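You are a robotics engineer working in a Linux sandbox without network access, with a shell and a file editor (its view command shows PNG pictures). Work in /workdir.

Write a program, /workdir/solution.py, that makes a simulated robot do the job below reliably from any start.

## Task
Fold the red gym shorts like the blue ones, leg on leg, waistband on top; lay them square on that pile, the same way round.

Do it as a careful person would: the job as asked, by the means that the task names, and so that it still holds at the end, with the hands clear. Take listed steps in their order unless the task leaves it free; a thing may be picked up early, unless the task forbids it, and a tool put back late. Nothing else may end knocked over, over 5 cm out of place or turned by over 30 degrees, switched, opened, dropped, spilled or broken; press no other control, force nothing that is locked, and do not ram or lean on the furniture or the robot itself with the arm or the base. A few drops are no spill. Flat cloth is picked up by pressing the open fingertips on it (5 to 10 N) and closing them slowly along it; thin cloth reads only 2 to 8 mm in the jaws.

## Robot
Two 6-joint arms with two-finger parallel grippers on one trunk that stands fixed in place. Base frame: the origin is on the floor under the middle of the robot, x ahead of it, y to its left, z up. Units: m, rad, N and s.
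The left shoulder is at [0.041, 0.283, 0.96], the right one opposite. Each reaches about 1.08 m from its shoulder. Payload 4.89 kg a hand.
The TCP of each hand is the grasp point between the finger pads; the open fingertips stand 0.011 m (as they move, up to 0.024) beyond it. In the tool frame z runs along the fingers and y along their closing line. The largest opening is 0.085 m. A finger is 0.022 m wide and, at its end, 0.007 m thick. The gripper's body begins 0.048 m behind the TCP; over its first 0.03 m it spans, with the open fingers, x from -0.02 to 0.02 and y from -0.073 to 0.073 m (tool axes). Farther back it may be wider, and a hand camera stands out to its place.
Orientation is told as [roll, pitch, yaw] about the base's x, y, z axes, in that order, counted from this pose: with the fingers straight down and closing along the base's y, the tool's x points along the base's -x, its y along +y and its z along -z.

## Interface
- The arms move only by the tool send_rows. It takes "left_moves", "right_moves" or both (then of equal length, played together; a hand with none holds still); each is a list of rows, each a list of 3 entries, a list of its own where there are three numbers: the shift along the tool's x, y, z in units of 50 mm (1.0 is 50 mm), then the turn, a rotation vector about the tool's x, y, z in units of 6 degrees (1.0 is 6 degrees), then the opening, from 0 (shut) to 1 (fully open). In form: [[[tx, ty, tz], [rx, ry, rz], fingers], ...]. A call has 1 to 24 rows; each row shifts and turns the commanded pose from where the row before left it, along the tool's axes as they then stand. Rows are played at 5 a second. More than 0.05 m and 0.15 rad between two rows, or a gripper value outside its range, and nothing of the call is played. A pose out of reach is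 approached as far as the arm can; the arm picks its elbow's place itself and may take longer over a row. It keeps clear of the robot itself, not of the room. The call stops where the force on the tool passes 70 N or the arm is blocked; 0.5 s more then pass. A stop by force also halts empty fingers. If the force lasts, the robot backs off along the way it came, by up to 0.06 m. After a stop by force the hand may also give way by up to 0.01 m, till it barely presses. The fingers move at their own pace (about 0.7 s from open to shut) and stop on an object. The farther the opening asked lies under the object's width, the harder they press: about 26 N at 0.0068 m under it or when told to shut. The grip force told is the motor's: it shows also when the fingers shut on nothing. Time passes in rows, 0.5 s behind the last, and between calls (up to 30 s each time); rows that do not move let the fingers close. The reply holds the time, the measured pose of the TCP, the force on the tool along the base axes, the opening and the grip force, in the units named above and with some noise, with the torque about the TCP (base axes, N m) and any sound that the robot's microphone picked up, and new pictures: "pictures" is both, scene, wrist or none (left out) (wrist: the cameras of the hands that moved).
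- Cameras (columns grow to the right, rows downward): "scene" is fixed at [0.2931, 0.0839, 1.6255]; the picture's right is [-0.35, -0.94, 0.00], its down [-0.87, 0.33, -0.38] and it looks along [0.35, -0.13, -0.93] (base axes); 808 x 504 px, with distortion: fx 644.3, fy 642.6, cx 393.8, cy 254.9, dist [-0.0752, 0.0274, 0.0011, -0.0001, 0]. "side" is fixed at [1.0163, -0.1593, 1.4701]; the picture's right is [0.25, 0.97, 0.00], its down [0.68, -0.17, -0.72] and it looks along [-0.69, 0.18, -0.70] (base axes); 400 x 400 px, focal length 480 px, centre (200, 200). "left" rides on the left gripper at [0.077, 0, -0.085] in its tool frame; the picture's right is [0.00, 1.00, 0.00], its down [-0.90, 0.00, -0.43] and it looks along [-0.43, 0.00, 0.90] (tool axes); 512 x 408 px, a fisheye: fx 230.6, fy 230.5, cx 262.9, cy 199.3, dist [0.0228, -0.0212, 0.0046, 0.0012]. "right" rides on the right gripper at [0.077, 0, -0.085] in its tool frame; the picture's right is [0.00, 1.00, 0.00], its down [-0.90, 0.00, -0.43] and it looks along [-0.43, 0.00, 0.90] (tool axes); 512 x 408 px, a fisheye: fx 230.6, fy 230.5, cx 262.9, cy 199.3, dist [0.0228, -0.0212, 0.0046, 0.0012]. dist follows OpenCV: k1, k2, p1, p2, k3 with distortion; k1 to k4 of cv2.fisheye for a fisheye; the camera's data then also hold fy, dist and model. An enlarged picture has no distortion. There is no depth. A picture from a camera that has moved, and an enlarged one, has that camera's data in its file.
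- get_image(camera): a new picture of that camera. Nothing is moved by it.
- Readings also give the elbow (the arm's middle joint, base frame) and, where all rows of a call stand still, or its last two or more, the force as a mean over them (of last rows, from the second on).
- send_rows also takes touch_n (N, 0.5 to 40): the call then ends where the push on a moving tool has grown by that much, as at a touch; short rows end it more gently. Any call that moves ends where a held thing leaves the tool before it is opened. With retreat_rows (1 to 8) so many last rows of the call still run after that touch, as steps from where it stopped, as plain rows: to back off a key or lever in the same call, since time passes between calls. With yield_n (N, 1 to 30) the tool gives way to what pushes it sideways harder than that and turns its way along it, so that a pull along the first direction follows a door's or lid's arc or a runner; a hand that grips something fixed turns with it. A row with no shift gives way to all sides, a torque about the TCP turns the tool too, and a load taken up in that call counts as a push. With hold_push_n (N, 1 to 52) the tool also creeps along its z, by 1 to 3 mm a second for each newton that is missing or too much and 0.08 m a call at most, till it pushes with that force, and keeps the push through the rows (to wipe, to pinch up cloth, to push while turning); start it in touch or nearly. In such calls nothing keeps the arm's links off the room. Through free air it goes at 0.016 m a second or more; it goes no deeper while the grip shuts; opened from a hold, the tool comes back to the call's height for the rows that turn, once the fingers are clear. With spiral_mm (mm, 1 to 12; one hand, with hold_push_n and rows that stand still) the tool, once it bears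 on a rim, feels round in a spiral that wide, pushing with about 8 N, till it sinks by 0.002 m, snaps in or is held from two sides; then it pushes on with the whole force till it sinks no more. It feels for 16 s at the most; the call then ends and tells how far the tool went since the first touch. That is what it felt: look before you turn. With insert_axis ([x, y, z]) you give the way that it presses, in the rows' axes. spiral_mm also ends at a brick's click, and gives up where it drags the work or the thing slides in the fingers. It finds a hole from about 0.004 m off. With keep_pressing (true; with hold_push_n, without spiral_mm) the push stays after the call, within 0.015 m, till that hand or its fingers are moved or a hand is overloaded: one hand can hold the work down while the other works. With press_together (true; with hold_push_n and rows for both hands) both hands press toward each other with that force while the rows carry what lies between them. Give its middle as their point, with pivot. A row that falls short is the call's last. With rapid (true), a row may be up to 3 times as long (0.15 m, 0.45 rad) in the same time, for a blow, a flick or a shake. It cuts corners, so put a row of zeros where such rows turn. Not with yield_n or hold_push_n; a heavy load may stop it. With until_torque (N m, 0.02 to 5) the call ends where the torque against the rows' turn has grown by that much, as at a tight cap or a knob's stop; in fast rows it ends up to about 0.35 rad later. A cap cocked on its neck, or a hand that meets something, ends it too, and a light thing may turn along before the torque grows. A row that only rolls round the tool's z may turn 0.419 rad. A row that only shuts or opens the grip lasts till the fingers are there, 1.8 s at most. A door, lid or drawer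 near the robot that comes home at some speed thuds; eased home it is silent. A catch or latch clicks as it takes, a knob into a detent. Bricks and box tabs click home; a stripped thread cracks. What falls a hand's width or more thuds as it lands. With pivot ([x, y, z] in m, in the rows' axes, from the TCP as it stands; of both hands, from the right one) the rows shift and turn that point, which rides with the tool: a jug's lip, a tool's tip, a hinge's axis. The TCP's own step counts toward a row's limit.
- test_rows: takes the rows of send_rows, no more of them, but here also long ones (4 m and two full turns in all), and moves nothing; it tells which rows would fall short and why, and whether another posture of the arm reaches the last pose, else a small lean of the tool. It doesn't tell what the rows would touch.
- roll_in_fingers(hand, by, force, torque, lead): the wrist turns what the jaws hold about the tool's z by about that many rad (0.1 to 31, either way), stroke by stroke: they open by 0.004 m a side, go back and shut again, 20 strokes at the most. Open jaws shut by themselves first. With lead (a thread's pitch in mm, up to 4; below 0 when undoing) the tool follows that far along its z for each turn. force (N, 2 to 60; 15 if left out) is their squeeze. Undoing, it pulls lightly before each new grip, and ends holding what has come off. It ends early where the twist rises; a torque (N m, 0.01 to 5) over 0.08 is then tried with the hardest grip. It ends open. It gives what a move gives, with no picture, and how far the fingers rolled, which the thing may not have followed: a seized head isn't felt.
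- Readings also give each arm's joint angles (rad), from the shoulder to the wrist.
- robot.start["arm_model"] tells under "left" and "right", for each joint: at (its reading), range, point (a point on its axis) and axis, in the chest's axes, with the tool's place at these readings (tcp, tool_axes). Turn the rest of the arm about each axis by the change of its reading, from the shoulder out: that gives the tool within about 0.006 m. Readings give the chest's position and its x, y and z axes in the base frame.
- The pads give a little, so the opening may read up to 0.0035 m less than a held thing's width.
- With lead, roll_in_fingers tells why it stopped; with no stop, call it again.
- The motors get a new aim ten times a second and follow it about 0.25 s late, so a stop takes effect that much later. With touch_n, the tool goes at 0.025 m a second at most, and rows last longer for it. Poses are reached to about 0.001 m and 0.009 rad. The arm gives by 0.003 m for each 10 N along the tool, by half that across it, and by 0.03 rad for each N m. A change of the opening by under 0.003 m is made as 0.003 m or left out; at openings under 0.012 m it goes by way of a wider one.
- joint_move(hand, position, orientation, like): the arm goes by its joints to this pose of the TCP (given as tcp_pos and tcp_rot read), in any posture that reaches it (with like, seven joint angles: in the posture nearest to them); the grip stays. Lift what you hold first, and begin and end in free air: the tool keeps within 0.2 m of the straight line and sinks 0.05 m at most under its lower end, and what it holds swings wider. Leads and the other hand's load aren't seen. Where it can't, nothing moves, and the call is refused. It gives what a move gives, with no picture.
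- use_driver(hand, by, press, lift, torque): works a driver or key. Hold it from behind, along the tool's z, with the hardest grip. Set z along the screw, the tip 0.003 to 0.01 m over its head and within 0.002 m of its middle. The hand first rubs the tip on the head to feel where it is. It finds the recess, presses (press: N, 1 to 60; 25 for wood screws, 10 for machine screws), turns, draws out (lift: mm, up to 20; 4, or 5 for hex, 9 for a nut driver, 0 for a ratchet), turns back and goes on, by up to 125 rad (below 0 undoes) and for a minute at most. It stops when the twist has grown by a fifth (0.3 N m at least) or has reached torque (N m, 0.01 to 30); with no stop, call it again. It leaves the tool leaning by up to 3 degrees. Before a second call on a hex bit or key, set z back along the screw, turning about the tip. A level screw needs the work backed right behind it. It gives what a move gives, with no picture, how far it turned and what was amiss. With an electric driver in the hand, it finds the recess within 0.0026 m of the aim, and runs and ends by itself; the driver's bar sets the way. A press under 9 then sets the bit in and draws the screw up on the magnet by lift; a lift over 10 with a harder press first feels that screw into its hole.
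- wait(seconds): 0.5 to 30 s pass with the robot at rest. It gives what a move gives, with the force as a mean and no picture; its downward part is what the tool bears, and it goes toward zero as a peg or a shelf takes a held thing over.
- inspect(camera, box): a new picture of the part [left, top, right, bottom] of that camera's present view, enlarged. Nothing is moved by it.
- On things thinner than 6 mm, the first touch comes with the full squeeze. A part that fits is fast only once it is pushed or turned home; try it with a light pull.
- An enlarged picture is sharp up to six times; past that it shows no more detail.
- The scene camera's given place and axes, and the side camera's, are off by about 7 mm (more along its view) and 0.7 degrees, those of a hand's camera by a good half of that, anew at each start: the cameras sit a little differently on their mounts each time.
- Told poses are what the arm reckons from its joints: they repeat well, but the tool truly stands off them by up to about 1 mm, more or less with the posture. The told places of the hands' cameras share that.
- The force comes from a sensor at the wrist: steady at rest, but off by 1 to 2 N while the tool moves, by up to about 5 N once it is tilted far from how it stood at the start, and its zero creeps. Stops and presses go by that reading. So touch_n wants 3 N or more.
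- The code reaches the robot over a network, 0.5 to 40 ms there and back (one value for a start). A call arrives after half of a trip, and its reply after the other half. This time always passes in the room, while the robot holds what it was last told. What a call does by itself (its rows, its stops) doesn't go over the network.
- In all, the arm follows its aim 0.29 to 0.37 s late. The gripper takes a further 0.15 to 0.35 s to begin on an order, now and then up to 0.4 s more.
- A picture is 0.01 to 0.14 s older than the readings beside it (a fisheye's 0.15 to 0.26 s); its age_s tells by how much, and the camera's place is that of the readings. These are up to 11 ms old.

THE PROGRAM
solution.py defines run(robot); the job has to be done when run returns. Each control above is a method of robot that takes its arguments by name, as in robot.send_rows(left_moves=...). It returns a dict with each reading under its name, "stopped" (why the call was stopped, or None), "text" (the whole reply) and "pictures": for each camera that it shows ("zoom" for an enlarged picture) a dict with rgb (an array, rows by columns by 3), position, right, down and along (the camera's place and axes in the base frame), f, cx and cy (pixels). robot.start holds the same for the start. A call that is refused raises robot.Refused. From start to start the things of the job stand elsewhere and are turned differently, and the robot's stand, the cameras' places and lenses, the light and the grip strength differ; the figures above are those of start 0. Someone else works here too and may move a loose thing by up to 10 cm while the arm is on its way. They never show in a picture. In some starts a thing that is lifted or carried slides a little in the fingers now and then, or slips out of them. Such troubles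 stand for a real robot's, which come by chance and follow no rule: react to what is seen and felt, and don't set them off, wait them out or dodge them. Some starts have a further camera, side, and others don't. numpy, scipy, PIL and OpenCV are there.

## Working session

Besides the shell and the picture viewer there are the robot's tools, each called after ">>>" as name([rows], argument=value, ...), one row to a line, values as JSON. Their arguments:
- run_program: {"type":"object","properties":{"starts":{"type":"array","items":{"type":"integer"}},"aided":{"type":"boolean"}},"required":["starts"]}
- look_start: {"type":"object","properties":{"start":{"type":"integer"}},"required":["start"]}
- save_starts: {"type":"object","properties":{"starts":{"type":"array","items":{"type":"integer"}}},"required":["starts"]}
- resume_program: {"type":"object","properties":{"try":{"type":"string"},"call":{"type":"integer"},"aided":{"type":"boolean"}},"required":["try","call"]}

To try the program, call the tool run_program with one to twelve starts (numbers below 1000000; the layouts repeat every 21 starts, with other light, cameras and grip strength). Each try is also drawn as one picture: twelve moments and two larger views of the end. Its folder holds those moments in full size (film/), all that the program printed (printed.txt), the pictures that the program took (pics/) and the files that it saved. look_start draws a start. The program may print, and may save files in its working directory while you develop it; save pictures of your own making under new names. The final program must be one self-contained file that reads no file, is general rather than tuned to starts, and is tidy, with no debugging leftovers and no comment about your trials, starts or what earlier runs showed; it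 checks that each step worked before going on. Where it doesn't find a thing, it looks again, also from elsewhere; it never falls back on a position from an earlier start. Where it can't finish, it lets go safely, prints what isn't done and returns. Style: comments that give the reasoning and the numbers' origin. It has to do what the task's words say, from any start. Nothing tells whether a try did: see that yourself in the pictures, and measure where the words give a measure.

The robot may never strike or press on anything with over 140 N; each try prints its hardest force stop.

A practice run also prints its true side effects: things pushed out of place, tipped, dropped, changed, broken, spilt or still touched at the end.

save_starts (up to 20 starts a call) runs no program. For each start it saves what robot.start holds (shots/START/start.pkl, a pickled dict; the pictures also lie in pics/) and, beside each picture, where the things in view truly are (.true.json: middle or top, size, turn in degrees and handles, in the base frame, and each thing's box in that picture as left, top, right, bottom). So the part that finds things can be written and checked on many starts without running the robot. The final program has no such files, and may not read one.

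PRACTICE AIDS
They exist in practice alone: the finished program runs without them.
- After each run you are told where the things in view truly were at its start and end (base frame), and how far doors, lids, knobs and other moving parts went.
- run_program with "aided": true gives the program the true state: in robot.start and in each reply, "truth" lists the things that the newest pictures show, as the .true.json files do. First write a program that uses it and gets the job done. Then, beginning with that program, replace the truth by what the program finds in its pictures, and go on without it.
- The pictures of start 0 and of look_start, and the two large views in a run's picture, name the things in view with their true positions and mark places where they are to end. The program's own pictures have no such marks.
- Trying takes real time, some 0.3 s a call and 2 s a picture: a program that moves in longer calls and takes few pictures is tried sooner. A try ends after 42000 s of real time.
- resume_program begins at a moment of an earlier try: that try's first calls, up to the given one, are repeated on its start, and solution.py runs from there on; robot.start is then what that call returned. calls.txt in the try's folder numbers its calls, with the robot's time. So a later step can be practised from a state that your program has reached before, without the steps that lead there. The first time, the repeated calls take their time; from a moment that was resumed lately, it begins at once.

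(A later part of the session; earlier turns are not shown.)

```bash
mkdir -p /workdir/dev; cd /workdir; cat > dev/geo.py <<'E'
import numpy as np, cv2, json, pickle
def project(cam,P):
    P=np.asarray(P,float)
    d=P-np.asarray(cam['position'])
    x=d@np.asarray(cam['right']);y=d@np.asarray(cam['down']);z=d@np.asarray(cam['along'])
    fx=cam['f'];fy=cam.get('fy',fx);m=cam.get('model');k=cam.get('dist')
    if m=='fisheye':
        r=np.hypot(x,y)+1e-12;th=np.arctan2(r,z);t2=th*th
        td=th*(1+t2*(k[0]+t2*(k[1]+t2*(k[2]+t2*k[3]))))
        u=x/r*td;v=y/r*td;ok=th<1.3
    else:
        ok=z>0.02;z=np.maximum(z,0.02);u=x/z;v=y/z
        if m=='radial':
            r2=u*u+v*v;ok&=r2<1.0;g=1+r2*(k[0]+r2*(k[1]+r2*k[4]))
            u,v=u*g+2*k[2]*u*v+k[3]*(r2+2*u*u),v*g+k[2]*(r2+2*v*v)+2*k[3]*u*v
    return np.stack([np.where(ok,u*fx+cam['cx'],-1e4),np.where(ok,v*fy+cam['cy'],-1e4)],-1)
def ortho(cam,z=0.75,x0=1.5,y0=1.1,res=0.004,h=325,w=550):
    r,c=np.mgrid[0:h,0:w]
    P=np.stack([x0-r*res,y0-c*res,np.full(r.shape,z)],-1)
    uv=project(cam,P).astype(np.float32)
    return cv2.remap(cam['rgb'],uv[...,0],uv[...,1],cv2.INTER_LINEAR)
def load(png):
    c=json.load(open(png[:-4]+'.json'));c['rgb']=cv2.imread(png)[...,::-1].copy();return c
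E
python - <<'E'
import sys;sys.path.insert(0,'dev')
from geo import *
for g in range(2):
    ims=[]
    for i in range(g*10,g*10+10):
        s=pickle.load(open(f'shots/{i}/start.pkl','rb'))
        o=None
        for c in ['scene','left','right']:
            p=ortho(s['pictures'][c])
            if o is None:o=p
            else:
                m=o.sum(2)==0;o[m]=p[m]
        o=o[...,::-1].copy()
        for x in (0.5,1.0): cv2.line(o,(0,int((1.5-x)/.004)),(550,int((1.5-x)/.004)),(0,255,0),1)
        for y in (-.5,0,.5): cv2.line(o,(int((1.1-y)/.004),0),(int((1.1-y)/.004),325),(0,255,0),1)
        cv2.putText(o,str(i),(10,30),0,1,(0,255,0),2)
        ims.append(o)
    ims+= [ims[0]*0]*2
    cv2.imwrite(f'pics/m{g}.png',np.vstack([np.hstack(ims[k:k+3]) for k in range(0,12,3)]))
E
```

```text
(no output)
```

View /workdir/pics/m0.png

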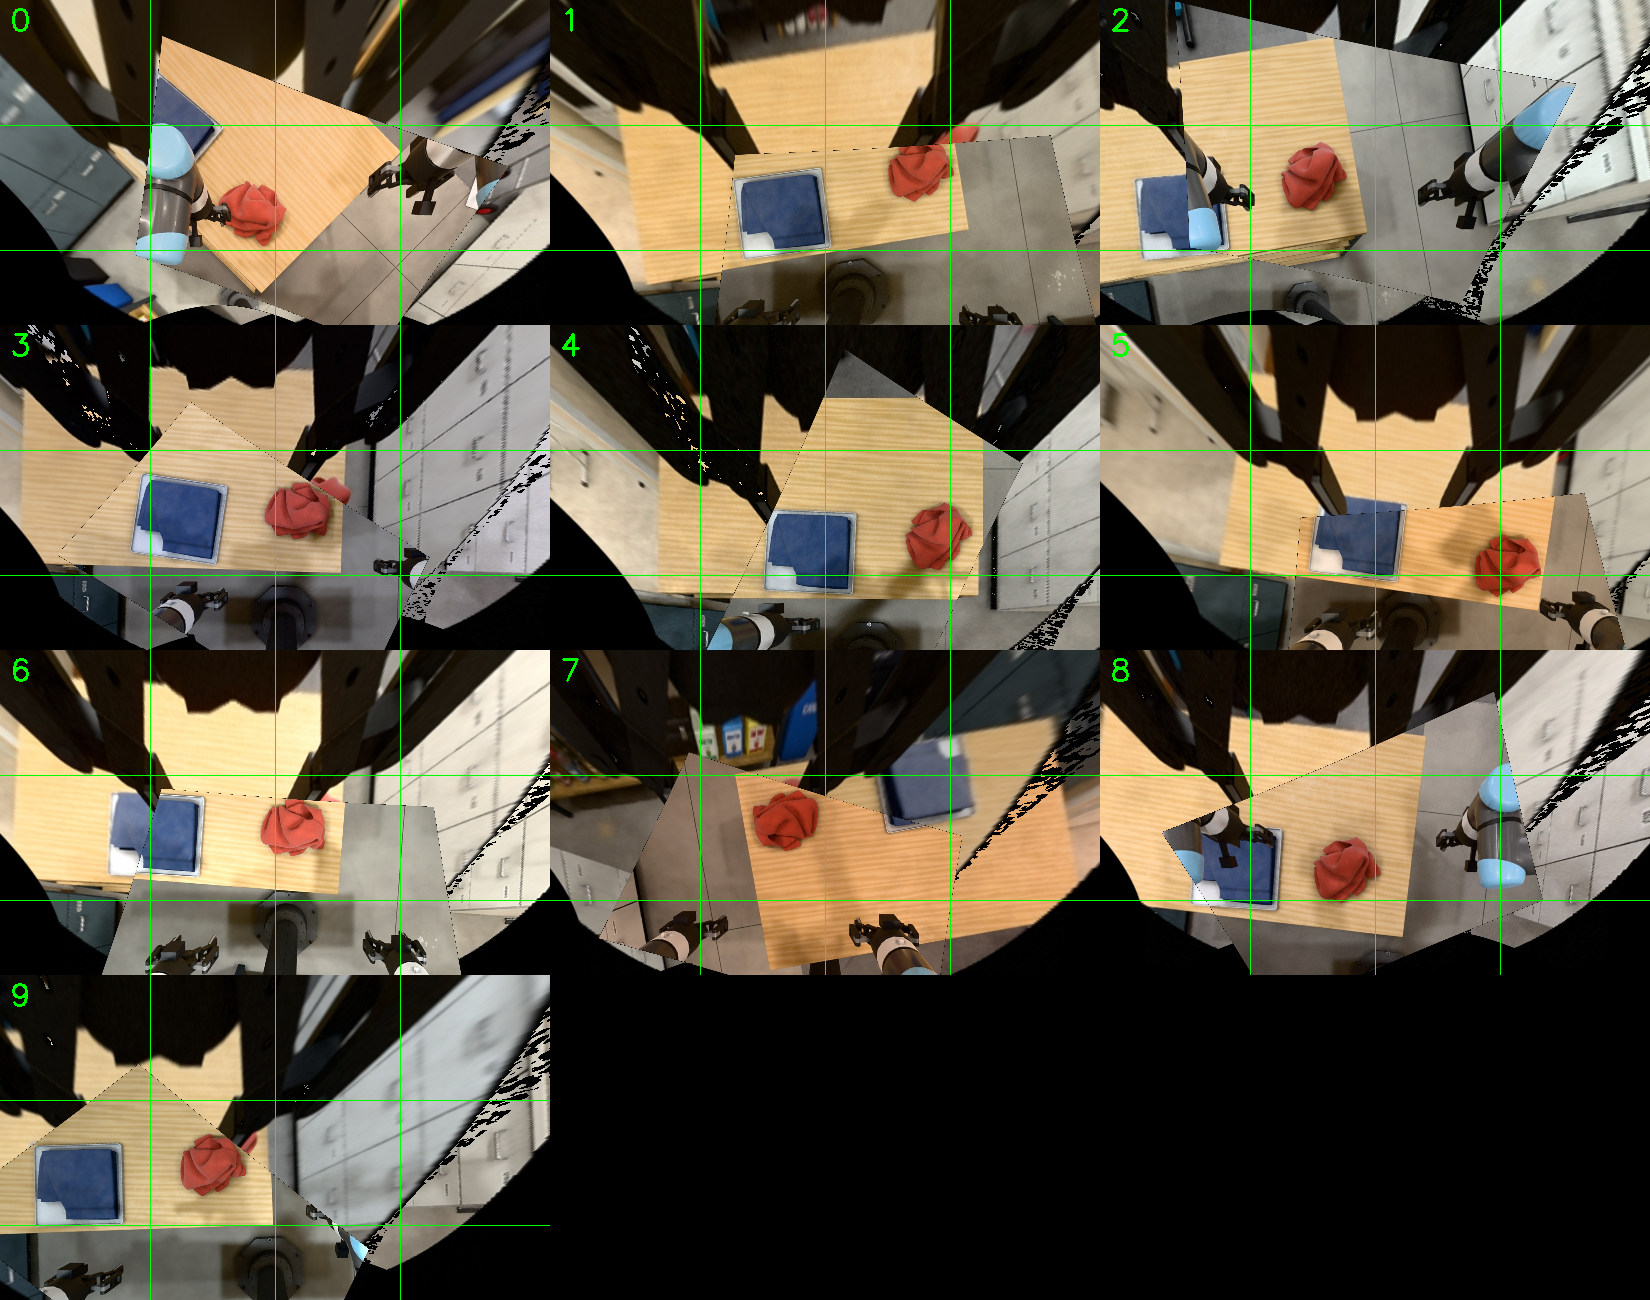

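View /workdir/pics/m1.png

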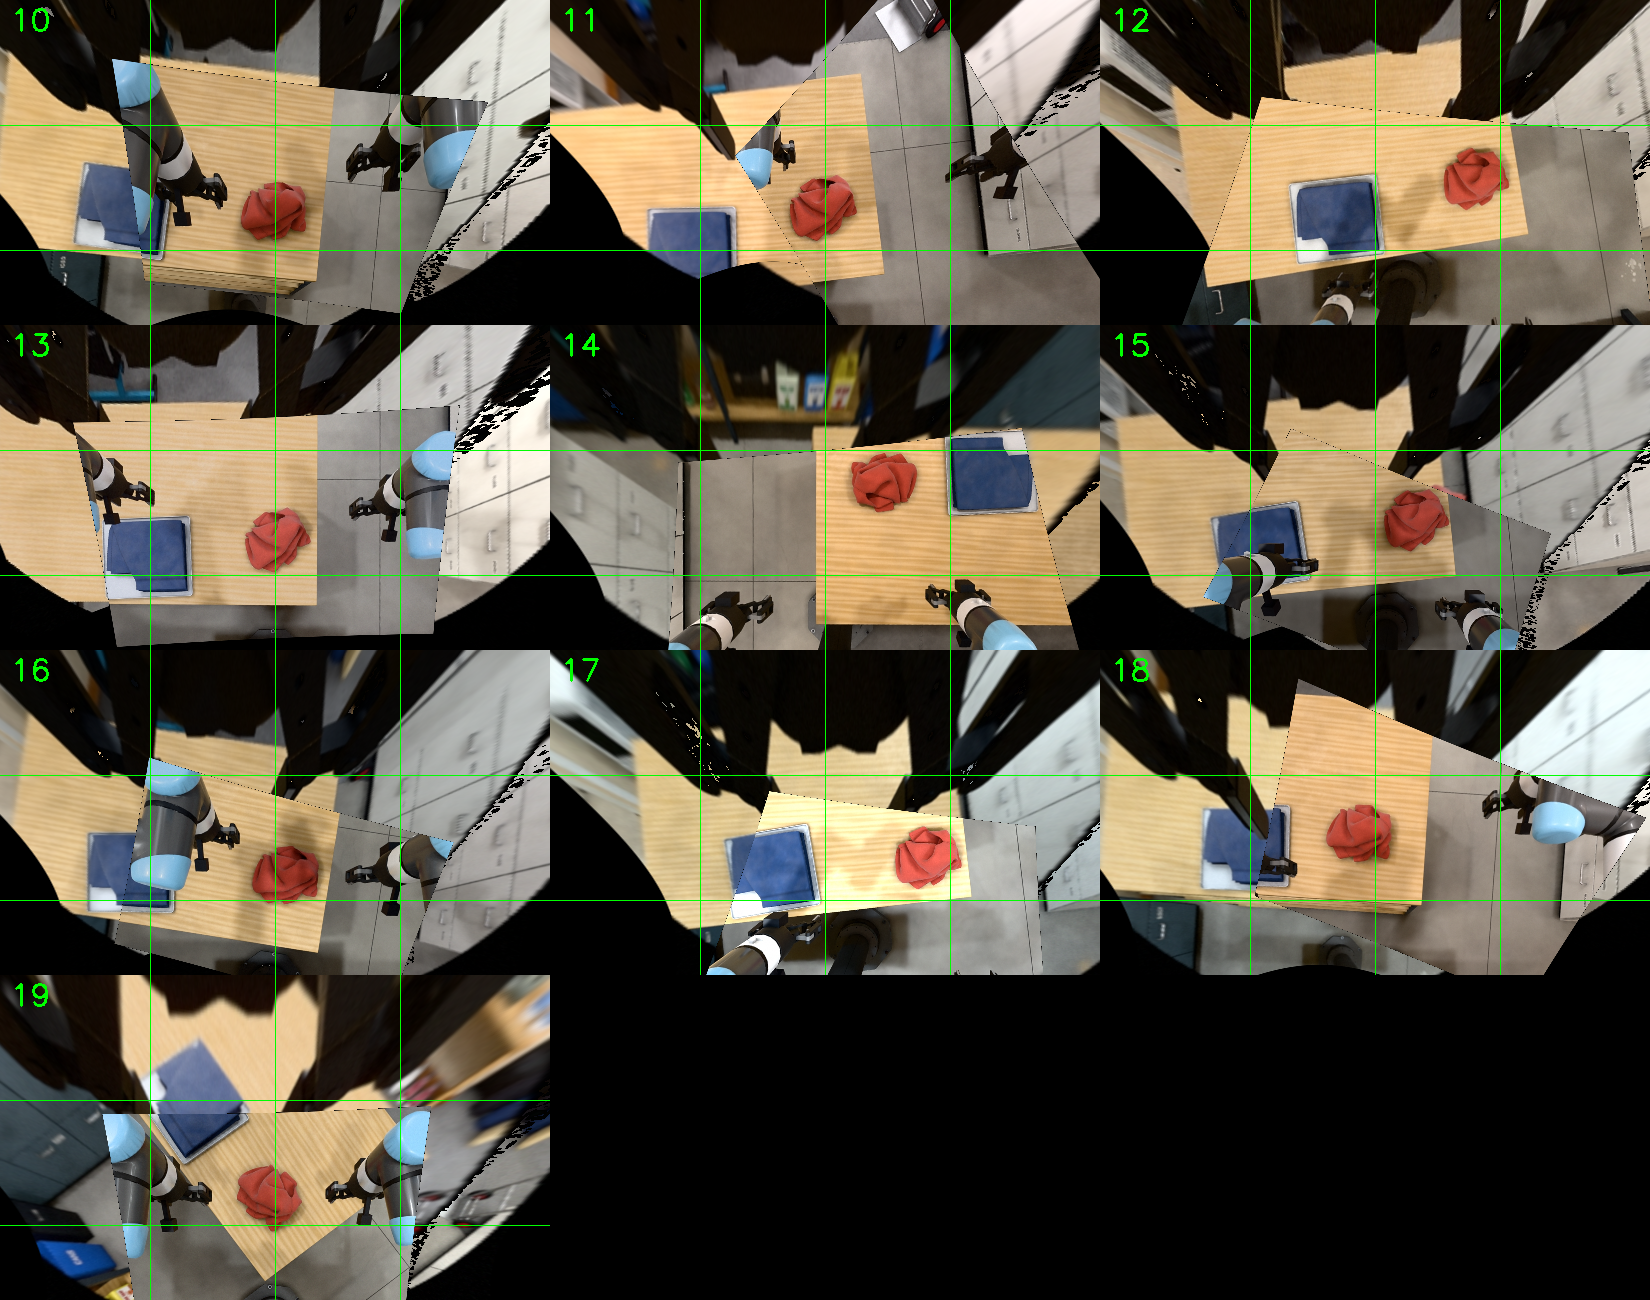

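```bash
cd /workdir; cat > solution.py <<'E'
import numpy as np, time
def run(robot):
    print(robot.start.get('truth'))
    r=robot.inspect(camera='scene',box=[540,230,808,480])
    print({k:v for k,v in r['pictures']['zoom'].items() if k!='rgb'}, r['pictures']['zoom']['rgb'].shape)
    print(r['text'])
    r=robot.inspect(camera='scene',box=[230,330,450,504])
    r=robot.inspect(camera='left',box=[150,60,400,260])
    print({k:v for k,v in r['pictures']['zoom'].items() if k!='rgb'}, r['pictures']['zoom']['rgb'].shape)
    r=robot.inspect(camera='scene',box=[0,0,808,504])
    print({k:v for k,v in r['pictures']['zoom'].items() if k!='rgb'}, r['pictures']['zoom']['rgb'].shape)
    r=robot.test_rows(left_moves=[[[-20,0,0],[0,0,0],1]])
    print(r)
    r=robot.send_rows(left_moves=[[[0,0,-1],[0,0,0],1]]*3,pictures='both')
    print({k:v for k,v in r.items() if k!='pictures'})
    print([m for m in dir(robot)])
E
```

```text
(no output)
```

>>> run_program(starts=[1], aided=true)

```text
start 1: the program ran to its end; ended at 2 s after 6 calls; force stops 0; side effects: none; picture: runs/003_start1/film.png
truly, at the start (base frame, m): red gym shorts middle [0.828, -0.392, 0.782], its own corners (two of the hem, then the upper outer ends) [[0.872, -0.394, 0.751], [0.845, -0.273, 0.751], [0.74, -0.287, 0.756], [0.733, -0.417, 0.752]], the middle of its top edge [0.79, -0.322, 0.751], 19% lying open; folded blue shorts middle [0.653, 0.165, 0.778], turned 99.0 degrees; folded blue shorts middle [0.662, 0.17, 0.762], turned 97.0 degrees; linen tray middle [0.651, 0.161, 0.756], turned 98.0 degrees
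truly, at the end (base frame, m): red gym shorts middle [0.828, -0.392, 0.782], its own corners (two of the hem, then the upper outer ends) [[0.872, -0.394, 0.751], [0.845, -0.273, 0.751], [0.74, -0.287, 0.756], [0.733, -0.417, 0.752]], the middle of its top edge [0.79, -0.322, 0.751], 19% lying open
ped': None, 'text': "t: 1.6\nleft_tcp_pos: [0.4743, 0.003, 1.2703]\nleft_tcp_rot: [-0.003, -0.002, 0.005]\nleft_contact_force: [-0.5, 0.0, 0.4]\nleft_moment: [0.03, -0.07, -0.01]\nleft_grip_width: 0.085\nleft_grip_force: 0.2\nleft_joint angles: [0.559, 0.25, 0.0, 0.955, 1.208, 1.569, 0.562]\nleft_elbow: [0.146, 0.358, 1.3721]\nright_tcp_pos: [0.4253, -0.5311, 1.0481]\nright_tcp_rot: [0.0, 0.0, 0.0]\nright_contact_force: [0.1, 0.1, -0.3]\nright_moment: [-0.01, 0.02, 0.0]\nright_grip_width: 0.085\nright_grip_force: 0.2\nright_joint angles: [-0.654, -0.305, 0.0, 2.068, 1.765, 1.571, -0.654]\nright_elbow: [-0.037, -0.337, 1.3651]\nleft joints allow a turn about the tool's z of: [3.491, -2.443]\nchest position: [0.0, -0.0003, 0.9599]\nchest axes: [[1.0, 0.0, -0.0001], [0.0, 1.0, 0.0001], [0.0001, -0.0001, 1.0]]", 't': 1.6, 'left_tcp_pos': [0.4743, 0.003, 1.2703], 'left_tcp_rot': [-0.003, -0.002, 0.005], 'left_contact_force': [-0.5, 0.0, 0.4], 'left_moment': [0.03, -0.07, -0.01], 'left_grip_width': 0.085, 'left_grip_force': 0.2, 'left_joint angles': [0.559, 0.25, 0.0, 0.955, 1.208, 1.569, 0.562], 'left_elbow': [0.146, 0.358, 1.3721], 'right_tcp_pos': [0.4253, -0.5311, 1.0481], 'right_tcp_rot': [0.0, 0.0, 0.0], 'right_contact_force': [0.1, 0.1, -0.3], 'right_moment': [-0.01, 0.02, 0.0], 'right_grip_width': 0.085, 'right_grip_force': 0.2, 'right_joint angles': [-0.654, -0.305, 0.0, 2.068, 1.765, 1.571, -0.654], 'right_elbow': [-0.037, -0.337, 1.3651], "left joints allow a turn about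 the tool's z of": [3.491, -2.443], 'chest position': [0.0, -0.0003, 0.9599], 'chest axes': [[1.0, 0.0, -0.0001], [0.0, 1.0, 0.0001], [0.0001, -0.0001, 1.0]], 'truth': [{'name': 'red gym shorts', 'centre': [0.828, -0.392, 0.782], 'corners': [[0.944, -0.437, 0.787], [0.846, -0.259, 0.752], [0.7, -0.36, 0.758], [0.811, -0.519, 0.755]], 'top_z': 0.863, 'own_corners': [[0.872, -0.394, 0.751], [0.845, -0.273, 0.751], [0.74, -0.287, 0.756], [0.733, -0.417, 0.752]], 'lies_open': 0.19, 'neck': [0.79, -0.322, 0.751]}]}
['Refused', '__class__', '__copy__', '__deepcopy__', '__delattr__', '__dict__', '__dir__', '__doc__', '__eq__', '__firstlineno__', '__format__', '__ge__', '__getattr__', '__getattribute__', '__getstate__', '__gt__', '__hash__', '__init__', '__init_subclass__', '__le__', '__lt__', '__module__', '__ne__', '__new__', '__reduce__', '__reduce_ex__', '__repr__', '__setattr__', '__sizeof__', '__static_attributes__', '__str__', '__subclasshook__', '__weakref__', '_answer', '_n', 'start']
```

```bash
cd /workdir/runs/003_start1; ls -R; cat printed.txt | cut -c1-1500; cat calls.txt
```

```text
.:
calls.txt
film
film.png
pics
printed.txt
solution.py

./film:
00_0s.png
01_0s.png
02_0s.png
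03_2s.png
04_2s.png
05_2s.png
06_2s.png
07_2s.png
08_2s.png
09_2s.png
10_2s.png
11_2s.png

./pics:
000_left.json
000_left.png
000_right.json
000_right.png
000_scene.json
000_scene.png
000_side.json
000_side.png
001_zoom.json
001_zoom.png
002_zoom.json
002_zoom.png
003_zoom.json
003_zoom.png
004_zoom.json
004_zoom.png
006_left.json
006_left.png
006_scene.json
006_scene.png
[{'name': 'red gym shorts', 'centre': [0.828, -0.392, 0.782], 'corners': [[0.944, -0.437, 0.787], [0.846, -0.259, 0.752], [0.7, -0.36, 0.758], [0.811, -0.519, 0.755]], 'top_z': 0.863, 'own_corners': [[0.872, -0.394, 0.751], [0.845, -0.273, 0.751], [0.74, -0.287, 0.756], [0.733, -0.417, 0.752]], 'lies_open': 0.19, 'neck': [0.79, -0.322, 0.751]}, {'name': 'folded blue shorts', 'centre': [0.653, 0.165, 0.778], 'size': [0.317, 0.278, 0.016], 'yaw': 99.0, 'tilt': 0, 'foot_top_z': [0.77, 0.786]}, {'name': 'folded blue shorts', 'centre': [0.662, 0.17, 0.762], 'size': [0.317, 0.278, 0.016], 'yaw': 97.0, 'tilt': 0, 'foot_top_z': [0.751, 0.772]}, {'name': 'linen tray', 'centre': [0.651, 0.161, 0.756], 'size': [0.35, 0.32, 0.012], 'yaw': 98.0, 'tilt': 0, 'foot_top_z': [0.75, 0.762]}]
{'position': array([ 0.7794, -0.2941,  1.7186]), 'right': array([-0.0617,  0.9981,  0.    ]), 'down': array([ 0.9639,  0.0596, -0.2594]), 'along': array([-0.2589, -0.016 , -0.9658]), 'f': 1161.1, 'cx': -36.7, 'cy': 50.9, 'age_s': 0.015} (507, 808, 3)
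1.95 times; it has an f, cx and cy of its own
{'position': array([0.3976, 0.0025, 1.2052]), 'right': array([-0.0048,  1.    , -0.0033]), 'down': array([0.9027, 0.0059, 0.4302]), 'along': array([ 4.302e-01, -9.000e-04, -9.027e-01]), 'f': 366.3, 'cx': 224.4, 'cy': 346.0, 'age_s': 0.174} (512, 512, 3)
{'position': array([ 0.7794, -0.2941,  1.7186]), 'right': array([-0.0617,  0.9981,  0.    ]), 'down': array([ 0.9639,  0.0596, -0.2594]), 'along': array([-0.2589, -0.016 , -0.9658]), 'f': 572.4, 'cx': 393.2, 'cy': 256.9, 'age_s': 0.022} (507, 808, 3)
{'stopped': None, 'text': 'left hand would fall short: row 1 (row 1: joint 3 at its end (1 is at the shoulder); short by 0.702 m and 0.0 rad; no clear posture reaches the last pose from here)', 'left hand would fall short': 'row 1 (row 1: joint 3 at its end (1 is at the shoulder); short by 0.702 m and 0.0 rad; no clear posture reaches the last pose from here)', 'truth': [{'name': 'red gym shorts', 'centre': [0.828, -0.392, 0.782], 'corners': [[0.944, -0.437, 0.787], [0.846, -0.259, 0.752], [0.7, -0.36, 0.758], [0.811, -0.519, 0.755]], 'top_z': 0.863, 'own_corners': [[0.872, -0.394, 0.751], [0.845, -0.273, 0.751], [0.74, -0.287, 0.756], [0.733, -0.417, 0.752]], 'lies_open': 0.19, 'neck': [0.79, -0.322, 0.751]}, {'name': 'folded blue shorts', 'centre': [0.653, 0.165, 0.778], 'size': [0.317, 0.278, 0.016], 'yaw': 99.0, 'tilt': 0, 'foot_top_z': [0.77, 0.786]}, {'name': 'folded blue shorts', 'centre': [0.662, 0.17, 0.762], 'size': [0.317, 0.278, 0.016], 'yaw': 97.0, 'tilt': 0, 'foot_top_z': [0.751, 0.772]}, {'name': 'linen tray', 'centre': [0.651, 0.161, 0.756], 'size': [0.35, 0.32, 0.012], 'yaw': 98.0, 'tilt': 0, 'foot_top_z': [0.75, 0.762]}], 'pictures': {}}
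{'stopped': None, 'text': "t: 1.6\nleft_tcp_pos: [0.4743, 0.003, 1.2703]\nleft_tcp_rot: [-0.003, -0.002, 0.005]\nleft_contact_force: [-0.5, 0.0, 0.4]\nleft_moment: [0.03, -0.07, -0.01]\nleft_grip_width: 0.085\nleft_grip_force: 0.2\nleft_joint angles: [0.559, 0.25, 0.0, 0.955, 1.208, 1.569, 0.562]\nleft_elbow: [0.146, 0.358, 1.3721]\nright_tcp_pos: [0.4253, -0.5311, 1.0481]\nright_tcp_rot: [0.0, 0.0, 0.0]\nright_contact_force: [0.1, 0.1, -0.3]\nright_moment: [-0.01, 0.02, 0.0]\nright_grip_width: 0.085\nright_grip_force: 0.2\nright_joint angles: [-0.654, -0.305, 0.0, 2.068, 1.765, 1.571, -0.654]\nright_elbow: [-0.037, -0.337, 1.3651]\nleft joints allow a turn about the tool's z of: [3.491, -2.443]\nchest position: [0.0, -0.0003, 0.9599]\nchest axes: [[1.0, 0.0, -0.0001], [0.0, 1.0, 0.0001], [0.0001, -0.0001, 1.0]]", 't': 1.6, 'left_tcp_pos': [0.4743, 0.003, 1.2703], 'left_tcp_rot': [-0.003, -0.002, 0.005], 'left_contact_force': [-0.5, 0.0, 0.4], 'left_moment': [0.03, -0.07, -0.01], 'left_grip_width': 0.085, 'left_grip_force': 0.2, 'left_joint angles': [0.559, 0.25, 0.0, 0.955, 1.208, 1.569, 0.562], 'left_elbow': [0.146, 0.358, 1.3721], 'right_tcp_pos': [0.4253, -0.5311, 1.0481], 'right_tcp_rot': [0.0, 0.0, 0.0], 'right_contact_force': [0.1, 0.1, -0.3], 'right_moment': [-0.01, 0.02, 0.0], 'right_grip_width': 0.085, 'right_grip_force': 0.2, 'right_joint angles': [-0.654, -0.305, 0.0, 2.068, 1.765, 1.571, -0.654], 'right_elbow': [-0.037, -0.337, 1.3651], "left joints allow a turn 
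['Refused', '__class__', '__copy__', '__deepcopy__', '__delattr__', '__dict__', '__dir__', '__doc__', '__eq__', '__firstlineno__', '__format__', '__ge__', '__getattr__', '__getattribute__', '__getstate__', '__gt__', '__hash__', '__init__', '__init_subclass__', '__le__', '__lt__', '__module__', '__ne__', '__new__', '__reduce__', '__reduce_ex__', '__repr__', '__setattr__', '__sizeof__', '__static_attributes__', '__str__', '__subclasshook__', '__weakref__', '_answer', '_n', 'start']
1 0.1 s inspect
2 0.1 s inspect
3 0.1 s inspect
4 0.2 s inspect
5 0.2 s test_rows
6 1.6 s send_rows
```

View /workdir/runs/003_start1/film.png

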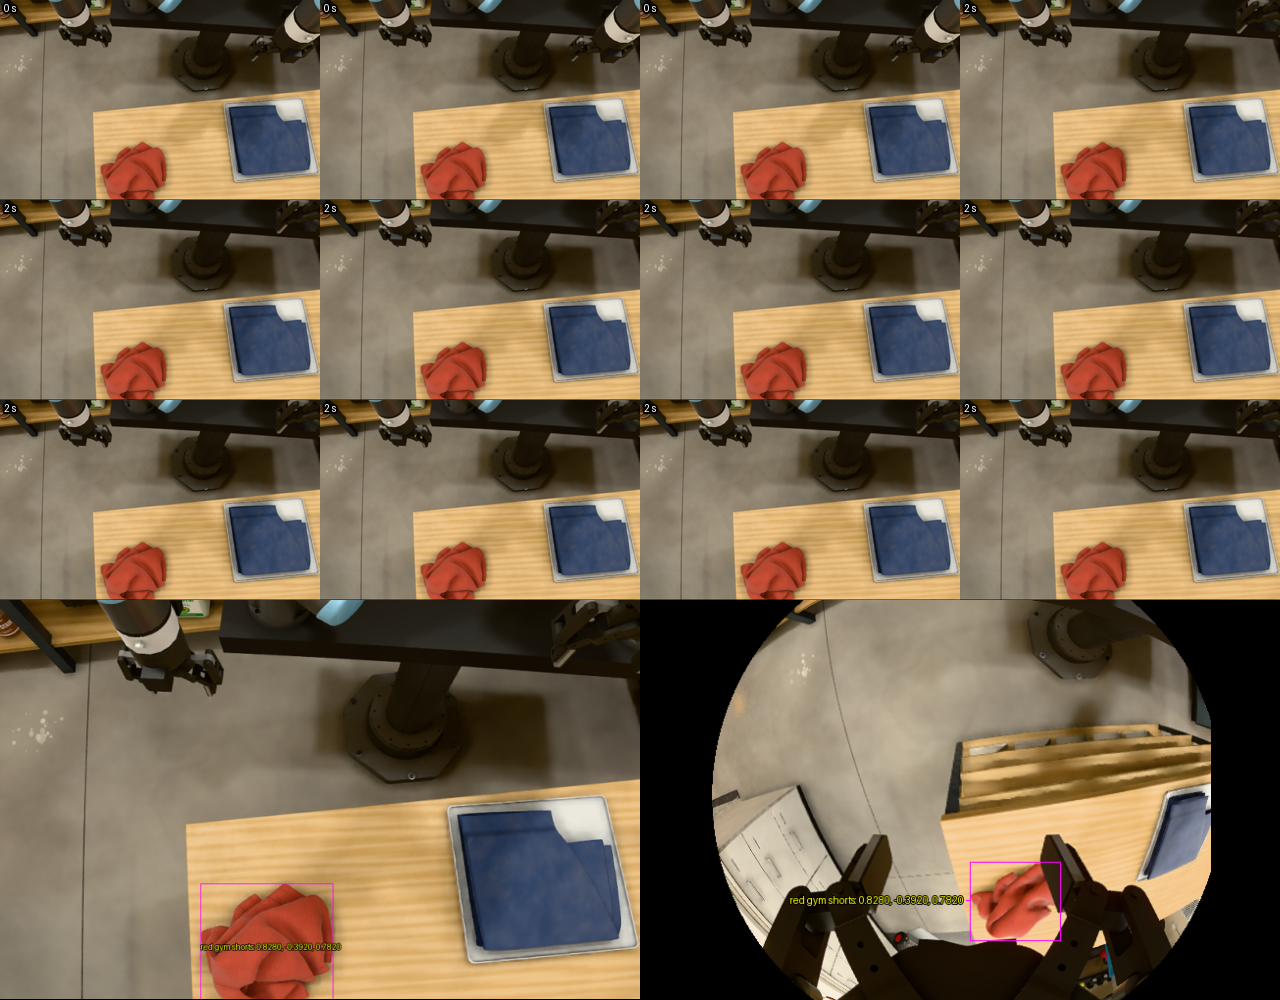

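View /workdir/runs/003_start1/pics/001_zoom.png

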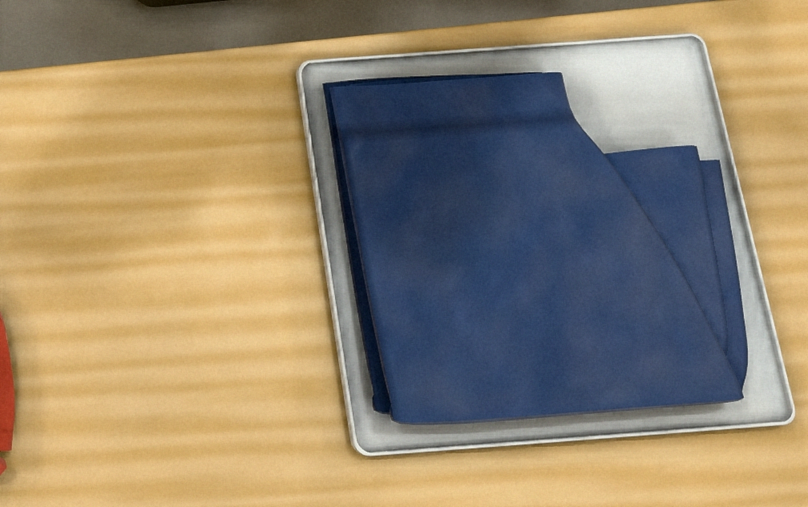

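View /workdir/runs/003_start1/pics/002_zoom.png

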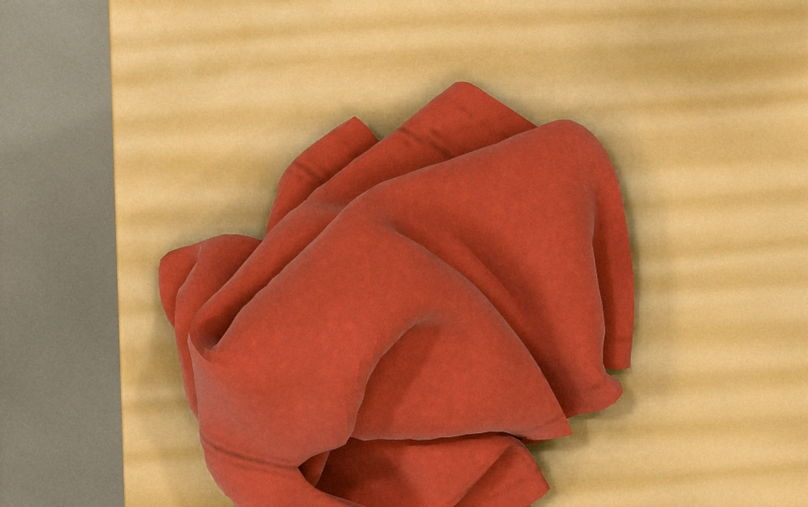

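View /workdir/runs/003_start1/pics/003_zoom.png

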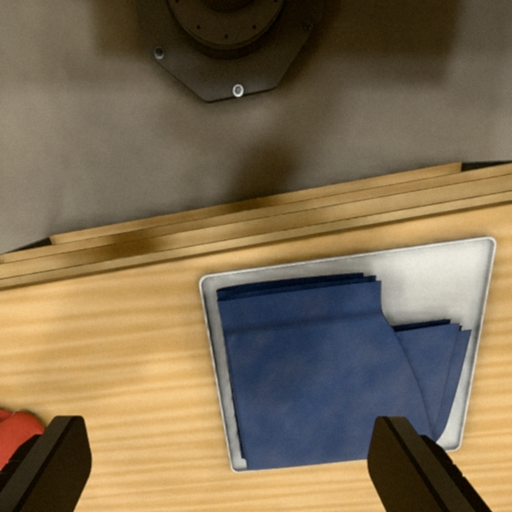

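```bash
cd /workdir; cat > dev/lib0.py <<'E'
import numpy as np, time, cv2
from scipy.spatial.transform import Rotation as Rot, Slerp
R0=np.diag([-1.,1.,-1.])
def down(yaw,tilt=0.0):
    return Rot.from_euler('z',yaw).as_matrix()@Rot.from_euler('y',-tilt).as_matrix()@R0
class Bot:
    def __init__(s,robot):
        s.r=robot; s.last=robot.start; s.grip={h:(1.0 if robot.start[h+'_grip_width']>0.02 else 0.0) for h in('left','right')}
        s.t0=time.time()
    def pos(s,h): return np.array(s.last[h+'_tcp_pos'])
    def rot(s,h): return Rot.from_euler('xyz',s.last[h+'_tcp_rot']).as_matrix()@R0
    def send(s,**k):
        s.last=s.r.send_rows(**k)
        if s.last['stopped']: print('stopped',s.last['stopped'])
        return s.last
    def rows(s,h,poses,grips):
        p,R=s.pos(h),s.rot(h);out=[]
        for (q,Q),g in zip(poses,grips):
            out.append([(R.T@(q-p)/0.05).tolist(),(Rot.from_matrix(R.T@Q).as_rotvec()/np.radians(6)).tolist(),float(g)])
            p,R=q,Q
        return out
    def move(s,step=0.045,turn=0.14,grip=None,**k):
        """left=/right= list of (pos,rot) waypoints"""
        hands={h:k.pop(h) for h in('left','right') if h in k}
        hands={h:([w] if isinstance(w,tuple) else w) for h,w in hands.items()}
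        cur={h:(s.pos(h),s.rot(h)) for h in hands};path={h:[] for h in hands}
        for i in range(len(next(iter(hands.values())))):
            n=1;tg={}
            for h in hands:
                p,R=hands[h][i];p=np.array(p,float);R=cur[h][1] if R is None else R;tg[h]=(p,R)
                n=max(n,int(np.ceil(np.linalg.norm(p-cur[h][0])/step)),int(np.ceil(Rot.from_matrix(cur[h][1].T@R).magnitude()/turn)))
            for h in hands:
                rv=Rot.from_matrix(cur[h][1].T@tg[h][1]).as_rotvec()
                for j in range(1,n+1):
                    path[h].append((cur[h][0]+(tg[h][0]-cur[h][0])*j/n,cur[h][1]@Rot.from_rotvec(rv*j/n).as_matrix()))
                cur[h]=tg[h]
        if grip is not None:
            for h in hands: s.grip[h]=grip
        N=len(next(iter(path.values())));pics=k.pop('pictures',None)
        for a in range(0,N,24):
            kw=dict(k)
            for h in hands:
                rr=s.rows(h,path[h][a:a+24],[s.grip[h]]*24)
                for r in rr:
                    m=np.linalg.norm(r[0]);lim=2.99 if k.get('rapid') else 0.998
                    if m>lim:r[0]=[x/m*lim for x in r[0]]
                    m=np.linalg.norm(r[1]);lim=4.2 if k.get('rapid') else 1.43
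                    if m>lim:r[1]=[x/m*lim for x in r[1]]
                kw[h+'_moves']=rr
            if pics and a+24>=N: kw['pictures']=pics
            if s.send(**kw)['stopped']: break
        return s.last
    def fingers(s,hs,vals,**k):
        if isinstance(hs,str):hs=[hs]
        for h in hs:
            k[h+'_moves']=[[[0,0,0],[0,0,0],float(v)] for v in vals];s.grip[h]=vals[-1]
        return s.send(**k)
    def log(s,tag=''):
        L=s.last
        print(f"[{tag}] t={L['t']} wall={time.time()-s.t0:.0f}",*[f"{h[0]}:{L[h+'_tcp_pos']} F{L[h+'_contact_force']} w{L[h+'_grip_width']}" for h in('left','right')])
        for t in L.get('truth',[]):
            if t['name'].startswith('red'): print('     ',{k:v for k,v in t.items() if k not in('name','corners')})
    def pinch(s,h,xy,yaw,op=0.5,tilt=0,ztop=0.88,f=7):
        R=down(yaw,tilt)
        s.move(**{h:((xy[0],xy[1],max(ztop,s.pos(h)[2])),R)},grip=op)
        s.move(**{h:((xy[0],xy[1],0.80),R)})
        s.move(**{h:((xy[0],xy[1],0.755),R)},touch_n=4);s.log('touch')
        s.fingers(h,list(np.linspace(op,0,9))+[0,0],hold_push_n=f);s.log('shut')
E
cat > dev/e1.py <<'E'
def run(robot):
    b=Bot(robot)
    T=[t for t in robot.start['truth'] if t['name'].startswith('red')][0]
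    c=np.array(T['own_corners']);ctr=np.array(T['centre'])
    b.log('start')
    a=c[2]+0.02*(ctr-c[2])/np.linalg.norm(ctr-c[2])
    b.pinch('left',a,-0.3,op=0.5)
    b.move(left=(b.pos('left')+[0,0,0.1],None),step=0.02,pictures='both');b.log('lift')
    b.move(left=((0.65,0.05,1.35),None),pictures='both');b.log('lift')
    b.move(right=((0.45,-0.35,1.05),down(0.9,1.3)),pictures='both');b.log('look')
    robot.get_image(camera='side')
    b.move(left=[((0.55,0.05,1.2),None),((0.9,0.1,0.85),None),((0.92,0.1,0.79),None)],step=0.03);b.log('lay')
    b.fingers('left',[0.6]);
    b.move(left=((0.6,0.4,1.1),None),pictures='both');b.log('end')
E
cat dev/lib0.py dev/e1.py > solution.py
```

```text
(no output)
```

>>> run_program(starts=[16], aided=true)

```text
start 16: the program ran to its end; ended at 33 s after 12 calls; force stops 0; side effects: none; picture: runs/004_start16/film.png
truly, at the start (base frame, m): red gym shorts middle [0.595, -0.047, 0.782], its own corners (two of the hem, then the upper outer ends) [[0.633, -0.068, 0.751], [0.66, 0.053, 0.751], [0.559, 0.086, 0.756], [0.498, -0.029, 0.752]], the middle of its top edge [0.59, 0.032, 0.751], 19% lying open
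truly, at the end (base frame, m): red gym shorts middle [0.706, 0.064, 0.773], its own corners (two of the hem, then the upper outer ends) [[0.693, 0.054, 0.751], [0.922, 0.097, 0.751], [0.615, 0.182, 0.754], [0.572, -0.022, 0.753]], the middle of its top edge [0.532, 0.061, 0.751], 28% lying open; folded blue shorts middle [0.614, 0.578, 0.778], turned 90.0 degrees; folded blue shorts middle [0.621, 0.576, 0.762], turned 89.0 degrees; linen tray middle [0.611, 0.575, 0.756], turned 90.0 degrees
s was asked; the commanded pose now lies on the row's line, as far along as the tool got
[touch] t=4.8 wall=24 l:[0.5639, 0.0658, 0.7834] F[0.4, -0.8, 1.7] w0.0432 r:[0.5187, -0.2125, 1.0667] F[0.3, 0.1, 0.5] w0.0851
      {'centre': [0.594, -0.046, 0.781], 'top_z': 0.858, 'own_corners': [[0.633, -0.068, 0.751], [0.659, 0.055, 0.751], [0.56, 0.087, 0.754], [0.498, -0.029, 0.752]], 'lies_open': 0.18, 'neck': [0.59, 0.032, 0.751]}
[shut] t=13.6 wall=144 l:[0.5644, 0.0658, 0.7828] F[1.7, -0.2, 7.5] w0.0076 r:[0.5186, -0.2125, 1.0668] F[0.1, 0.1, 0.2] w0.0851
      {'centre': [0.594, -0.043, 0.78], 'top_z': 0.852, 'own_corners': [[0.633, -0.068, 0.751], [0.658, 0.063, 0.751], [0.56, 0.087, 0.751], [0.498, -0.029, 0.752]], 'lies_open': 0.19, 'neck': [0.591, 0.034, 0.751]}
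[lift] t=15.3 wall=163 l:[0.5641, 0.0661, 0.8801] F[0.4, 0.4, -0.7] w0.0056 r:[0.5187, -0.2125, 1.0667] F[0.2, -0.1, 0.3] w0.0851
      {'centre': [0.593, -0.043, 0.789], 'top_z': 0.876, 'own_corners': [[0.633, -0.068, 0.751], [0.625, 0.073, 0.785], [0.556, 0.088, 0.755], [0.498, -0.029, 0.752]], 'lies_open': 0.18, 'neck': [0.59, 0.035, 0.751]}
[lift] t=18.2 wall=190 l:[0.6408, 0.0498, 1.2995] F[0.4, -0.5, -2.4] w0.0052 r:[0.5186, -0.2125, 1.0668] F[-0.2, 0.4, 0.2] w0.0851
      {'centre': [0.642, 0.048, 0.968], 'top_z': 1.296, 'own_corners': [[0.69, 0.055, 0.751], [0.693, 0.06, 1.198], [0.67, 0.145, 0.964], [0.552, -0.009, 0.751]], 'lies_open': 0.13, 'neck': [0.55, 0.128, 0.861]}
[look] t=21.3 wall=214 l:[0.6413, 0.0496, 1.299] F[-0.2, -0.3, -2.6] w0.0052 r:[0.4502, -0.3502, 1.0509] F[0.4, -0.9, 2.1] w0.0851
      {'centre': [0.64, 0.045, 0.967], 'top_z': 1.295, 'own_corners': [[0.69, 0.055, 0.751], [0.693, 0.061, 1.197], [0.673, 0.141, 0.963], [0.552, -0.018, 0.751]], 'lies_open': 0.12, 'neck': [0.559, 0.122, 0.858]}
[lay] t=27.7 wall=289 l:[0.9193, 0.1002, 0.7912] F[-1.0, 0.6, 2.4] w0.0052 r:[0.45, -0.3499, 1.0505] F[0.7, -0.8, 2.0] w0.0851
      {'centre': [0.709, 0.065, 0.773], 'top_z': 0.826, 'own_corners': [[0.694, 0.054, 0.751], [0.921, 0.1, 0.751], [0.615, 0.182, 0.753], [0.572, -0.022, 0.754]], 'lies_open': 0.27, 'neck': [0.535, 0.059, 0.751]}
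[end] t=33.1 wall=320 l:[0.6001, 0.3973, 1.0998] F[0.1, -0.4, -0.4] w0.0508 r:[0.4501, -0.3502, 1.0504] F[0.3, -0.6, 1.7] w0.0851
      {'centre': [0.706, 0.064, 0.773], 'top_z': 0.827, 'own_corners': [[0.693, 0.054, 0.751], [0.922, 0.097, 0.751], [0.615, 0.182, 0.754], [0.572, -0.022, 0.753]], 'lies_open': 0.28, 'neck': [0.532, 0.061, 0.751]}
```

```bash
cd /workdir; ls runs runs/004_start16/pics; head -c 1200 runs/004_start16/printed.txt; cat runs/004_start16/calls.txt
```

```text
runs:
002_start1
003_start1
004_start16

runs/004_start16/pics:
000_left.json
000_left.png
000_right.json
000_right.png
000_scene.json
000_scene.png
000_side.json
000_side.png
006_left.json
006_left.png
006_scene.json
006_scene.png
007_left.json
007_left.png
007_scene.json
007_scene.png
008_right.json
008_right.png
008_scene.json
008_scene.png
009_side.json
009_side.png
014_left.json
014_left.png
014_scene.json
014_scene.png
[start] t=0.0 wall=0 l:[0.6082, 0.1899, 1.0627] F[0.0, 0.0, 0.0] w0.0851 r:[0.5187, -0.2126, 1.0668] F[0.0, 0.0, 0.0] w0.0851
      {'centre': [0.595, -0.047, 0.782], 'top_z': 0.863, 'own_corners': [[0.633, -0.068, 0.751], [0.66, 0.053, 0.751], [0.559, 0.086, 0.756], [0.498, -0.029, 0.752]], 'lies_open': 0.19, 'neck': [0.59, 0.032, 0.751]}
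stopped stopped in row 1 (left hand): the force on the tool changed by as much as was asked; the commanded pose now lies on the row's line, as far along as the tool got
[touch] t=4.8 wall=24 l:[0.5639, 0.0658, 0.7834] F[0.4, -0.8, 1.7] w0.0432 r:[0.5187, -0.2125, 1.0667] F[0.3, 0.1, 0.5] w0.0851
      {'centre': [0.594, -0.046, 0.781], 'top_z': 0.858, 'own_corners': [[0.633, -0.068, 0.751], [0.659, 0.055, 0.751], [0.56, 0.087, 0.754], [0.498, -0.029, 0.752]], 'lies_open': 0.18, 'neck': [0.59, 0.032, 0.751]}
[shut] t=13.6 wall=144 l:[0.5644, 0.0658, 0.7828] F[1.7, -0.2, 7.5] w0.0076 r:[0.5186, -0.2125, 1.0668] F[0.1, 0.1, 0.2] w0.0851
      {'centre': [0.594, -0.043, 0.78], 'top_z': 0.852, 'own_corners': [[0.633, -0.068, 0.751], [0.658, 0.063, 0.751], [0.56, 0.087, 0.751], [0.498, -0.029, 0.752]], 'lies_open': 0.19, 'neck': [0.591, 0.034, 0.751]}
1 1.3 s send_rows
2 3.1 s send_rows
3 4.8 s send_rows
4 13.6 s send_rows
5 15.3 s send_rows
6 18.2 s send_rows
7 21.3 s send_rows
8 21.3 s get_image
9 26.9 s send_rows
10 27.7 s send_rows
11 29.2 s send_rows
12 33.1 s send_rows
```

View /workdir/runs/004_start16/film.png

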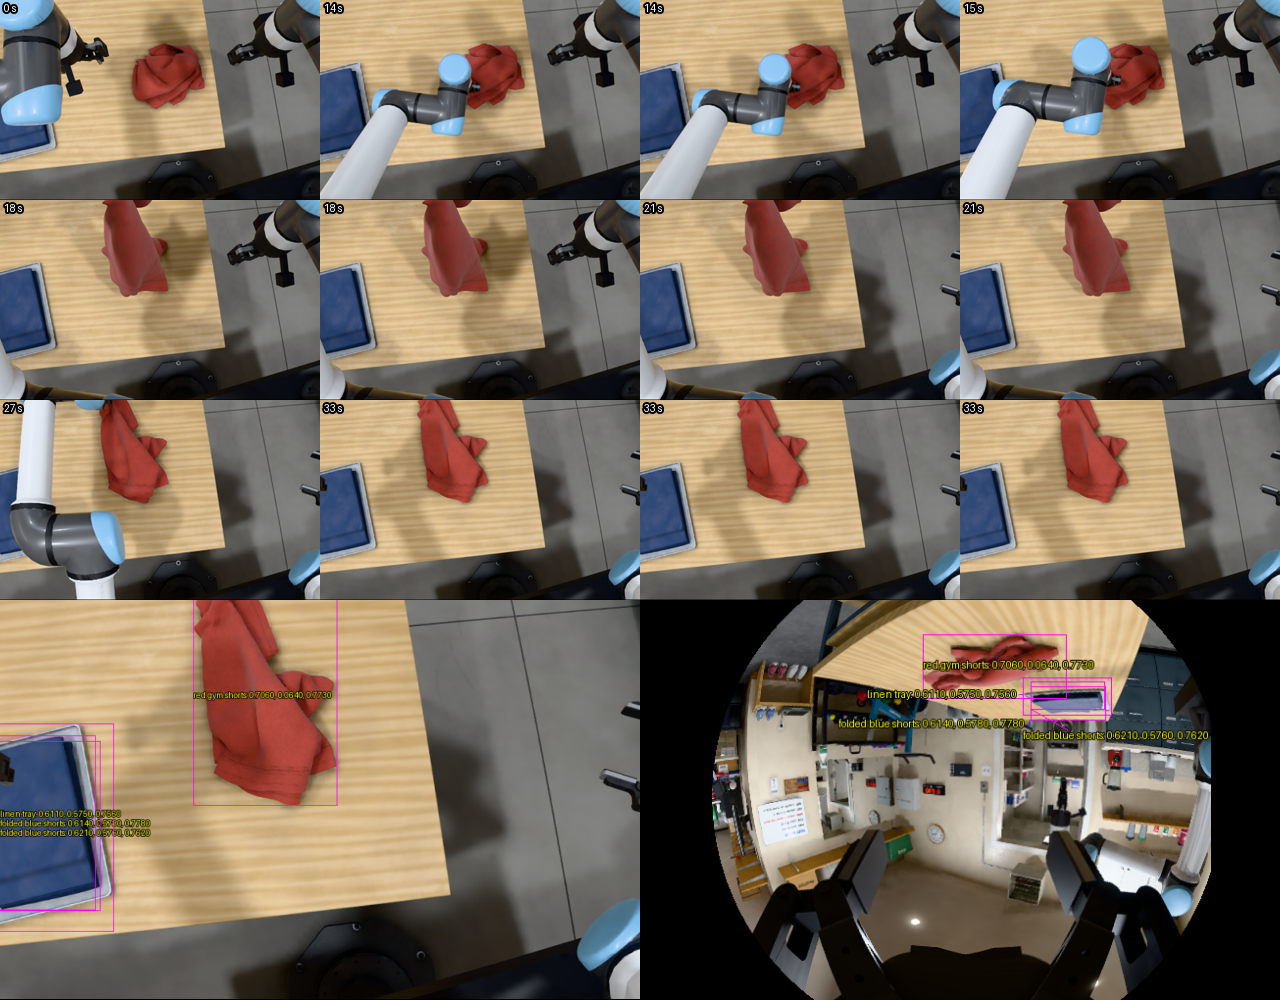

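```bash
cd /workdir; cat > dev/mont.py <<'E'
import sys,cv2,numpy as np
# mont.py out H cols files...
out,H,cols=sys.argv[1],int(sys.argv[2]),int(sys.argv[3])
ims=[]
for f in sys.argv[4:]:
    im=cv2.imread(f);im=cv2.resize(im,(int(im.shape[1]*H/im.shape[0]),H),interpolation=cv2.INTER_AREA)
    cv2.putText(im,f.split('/')[-1][:-4],(4,16),0,0.5,(0,255,0),1);ims.append(im)
rows=[np.hstack(ims[i:i+cols]) for i in range(0,len(ims),cols)]
W=max(r.shape[1] for r in rows)
cv2.imwrite(out,np.vstack([np.pad(r,((0,0),(0,W-r.shape[1]),(0,0))) for r in rows]))
E
P=runs/004_start16/pics; python dev/mont.py pics/a.png 408 3 $P/006_left.png $P/007_left.png $P/008_right.png $P/009_side.png $P/008_scene.png $P/014_left.png
```

```text
(no output)
```

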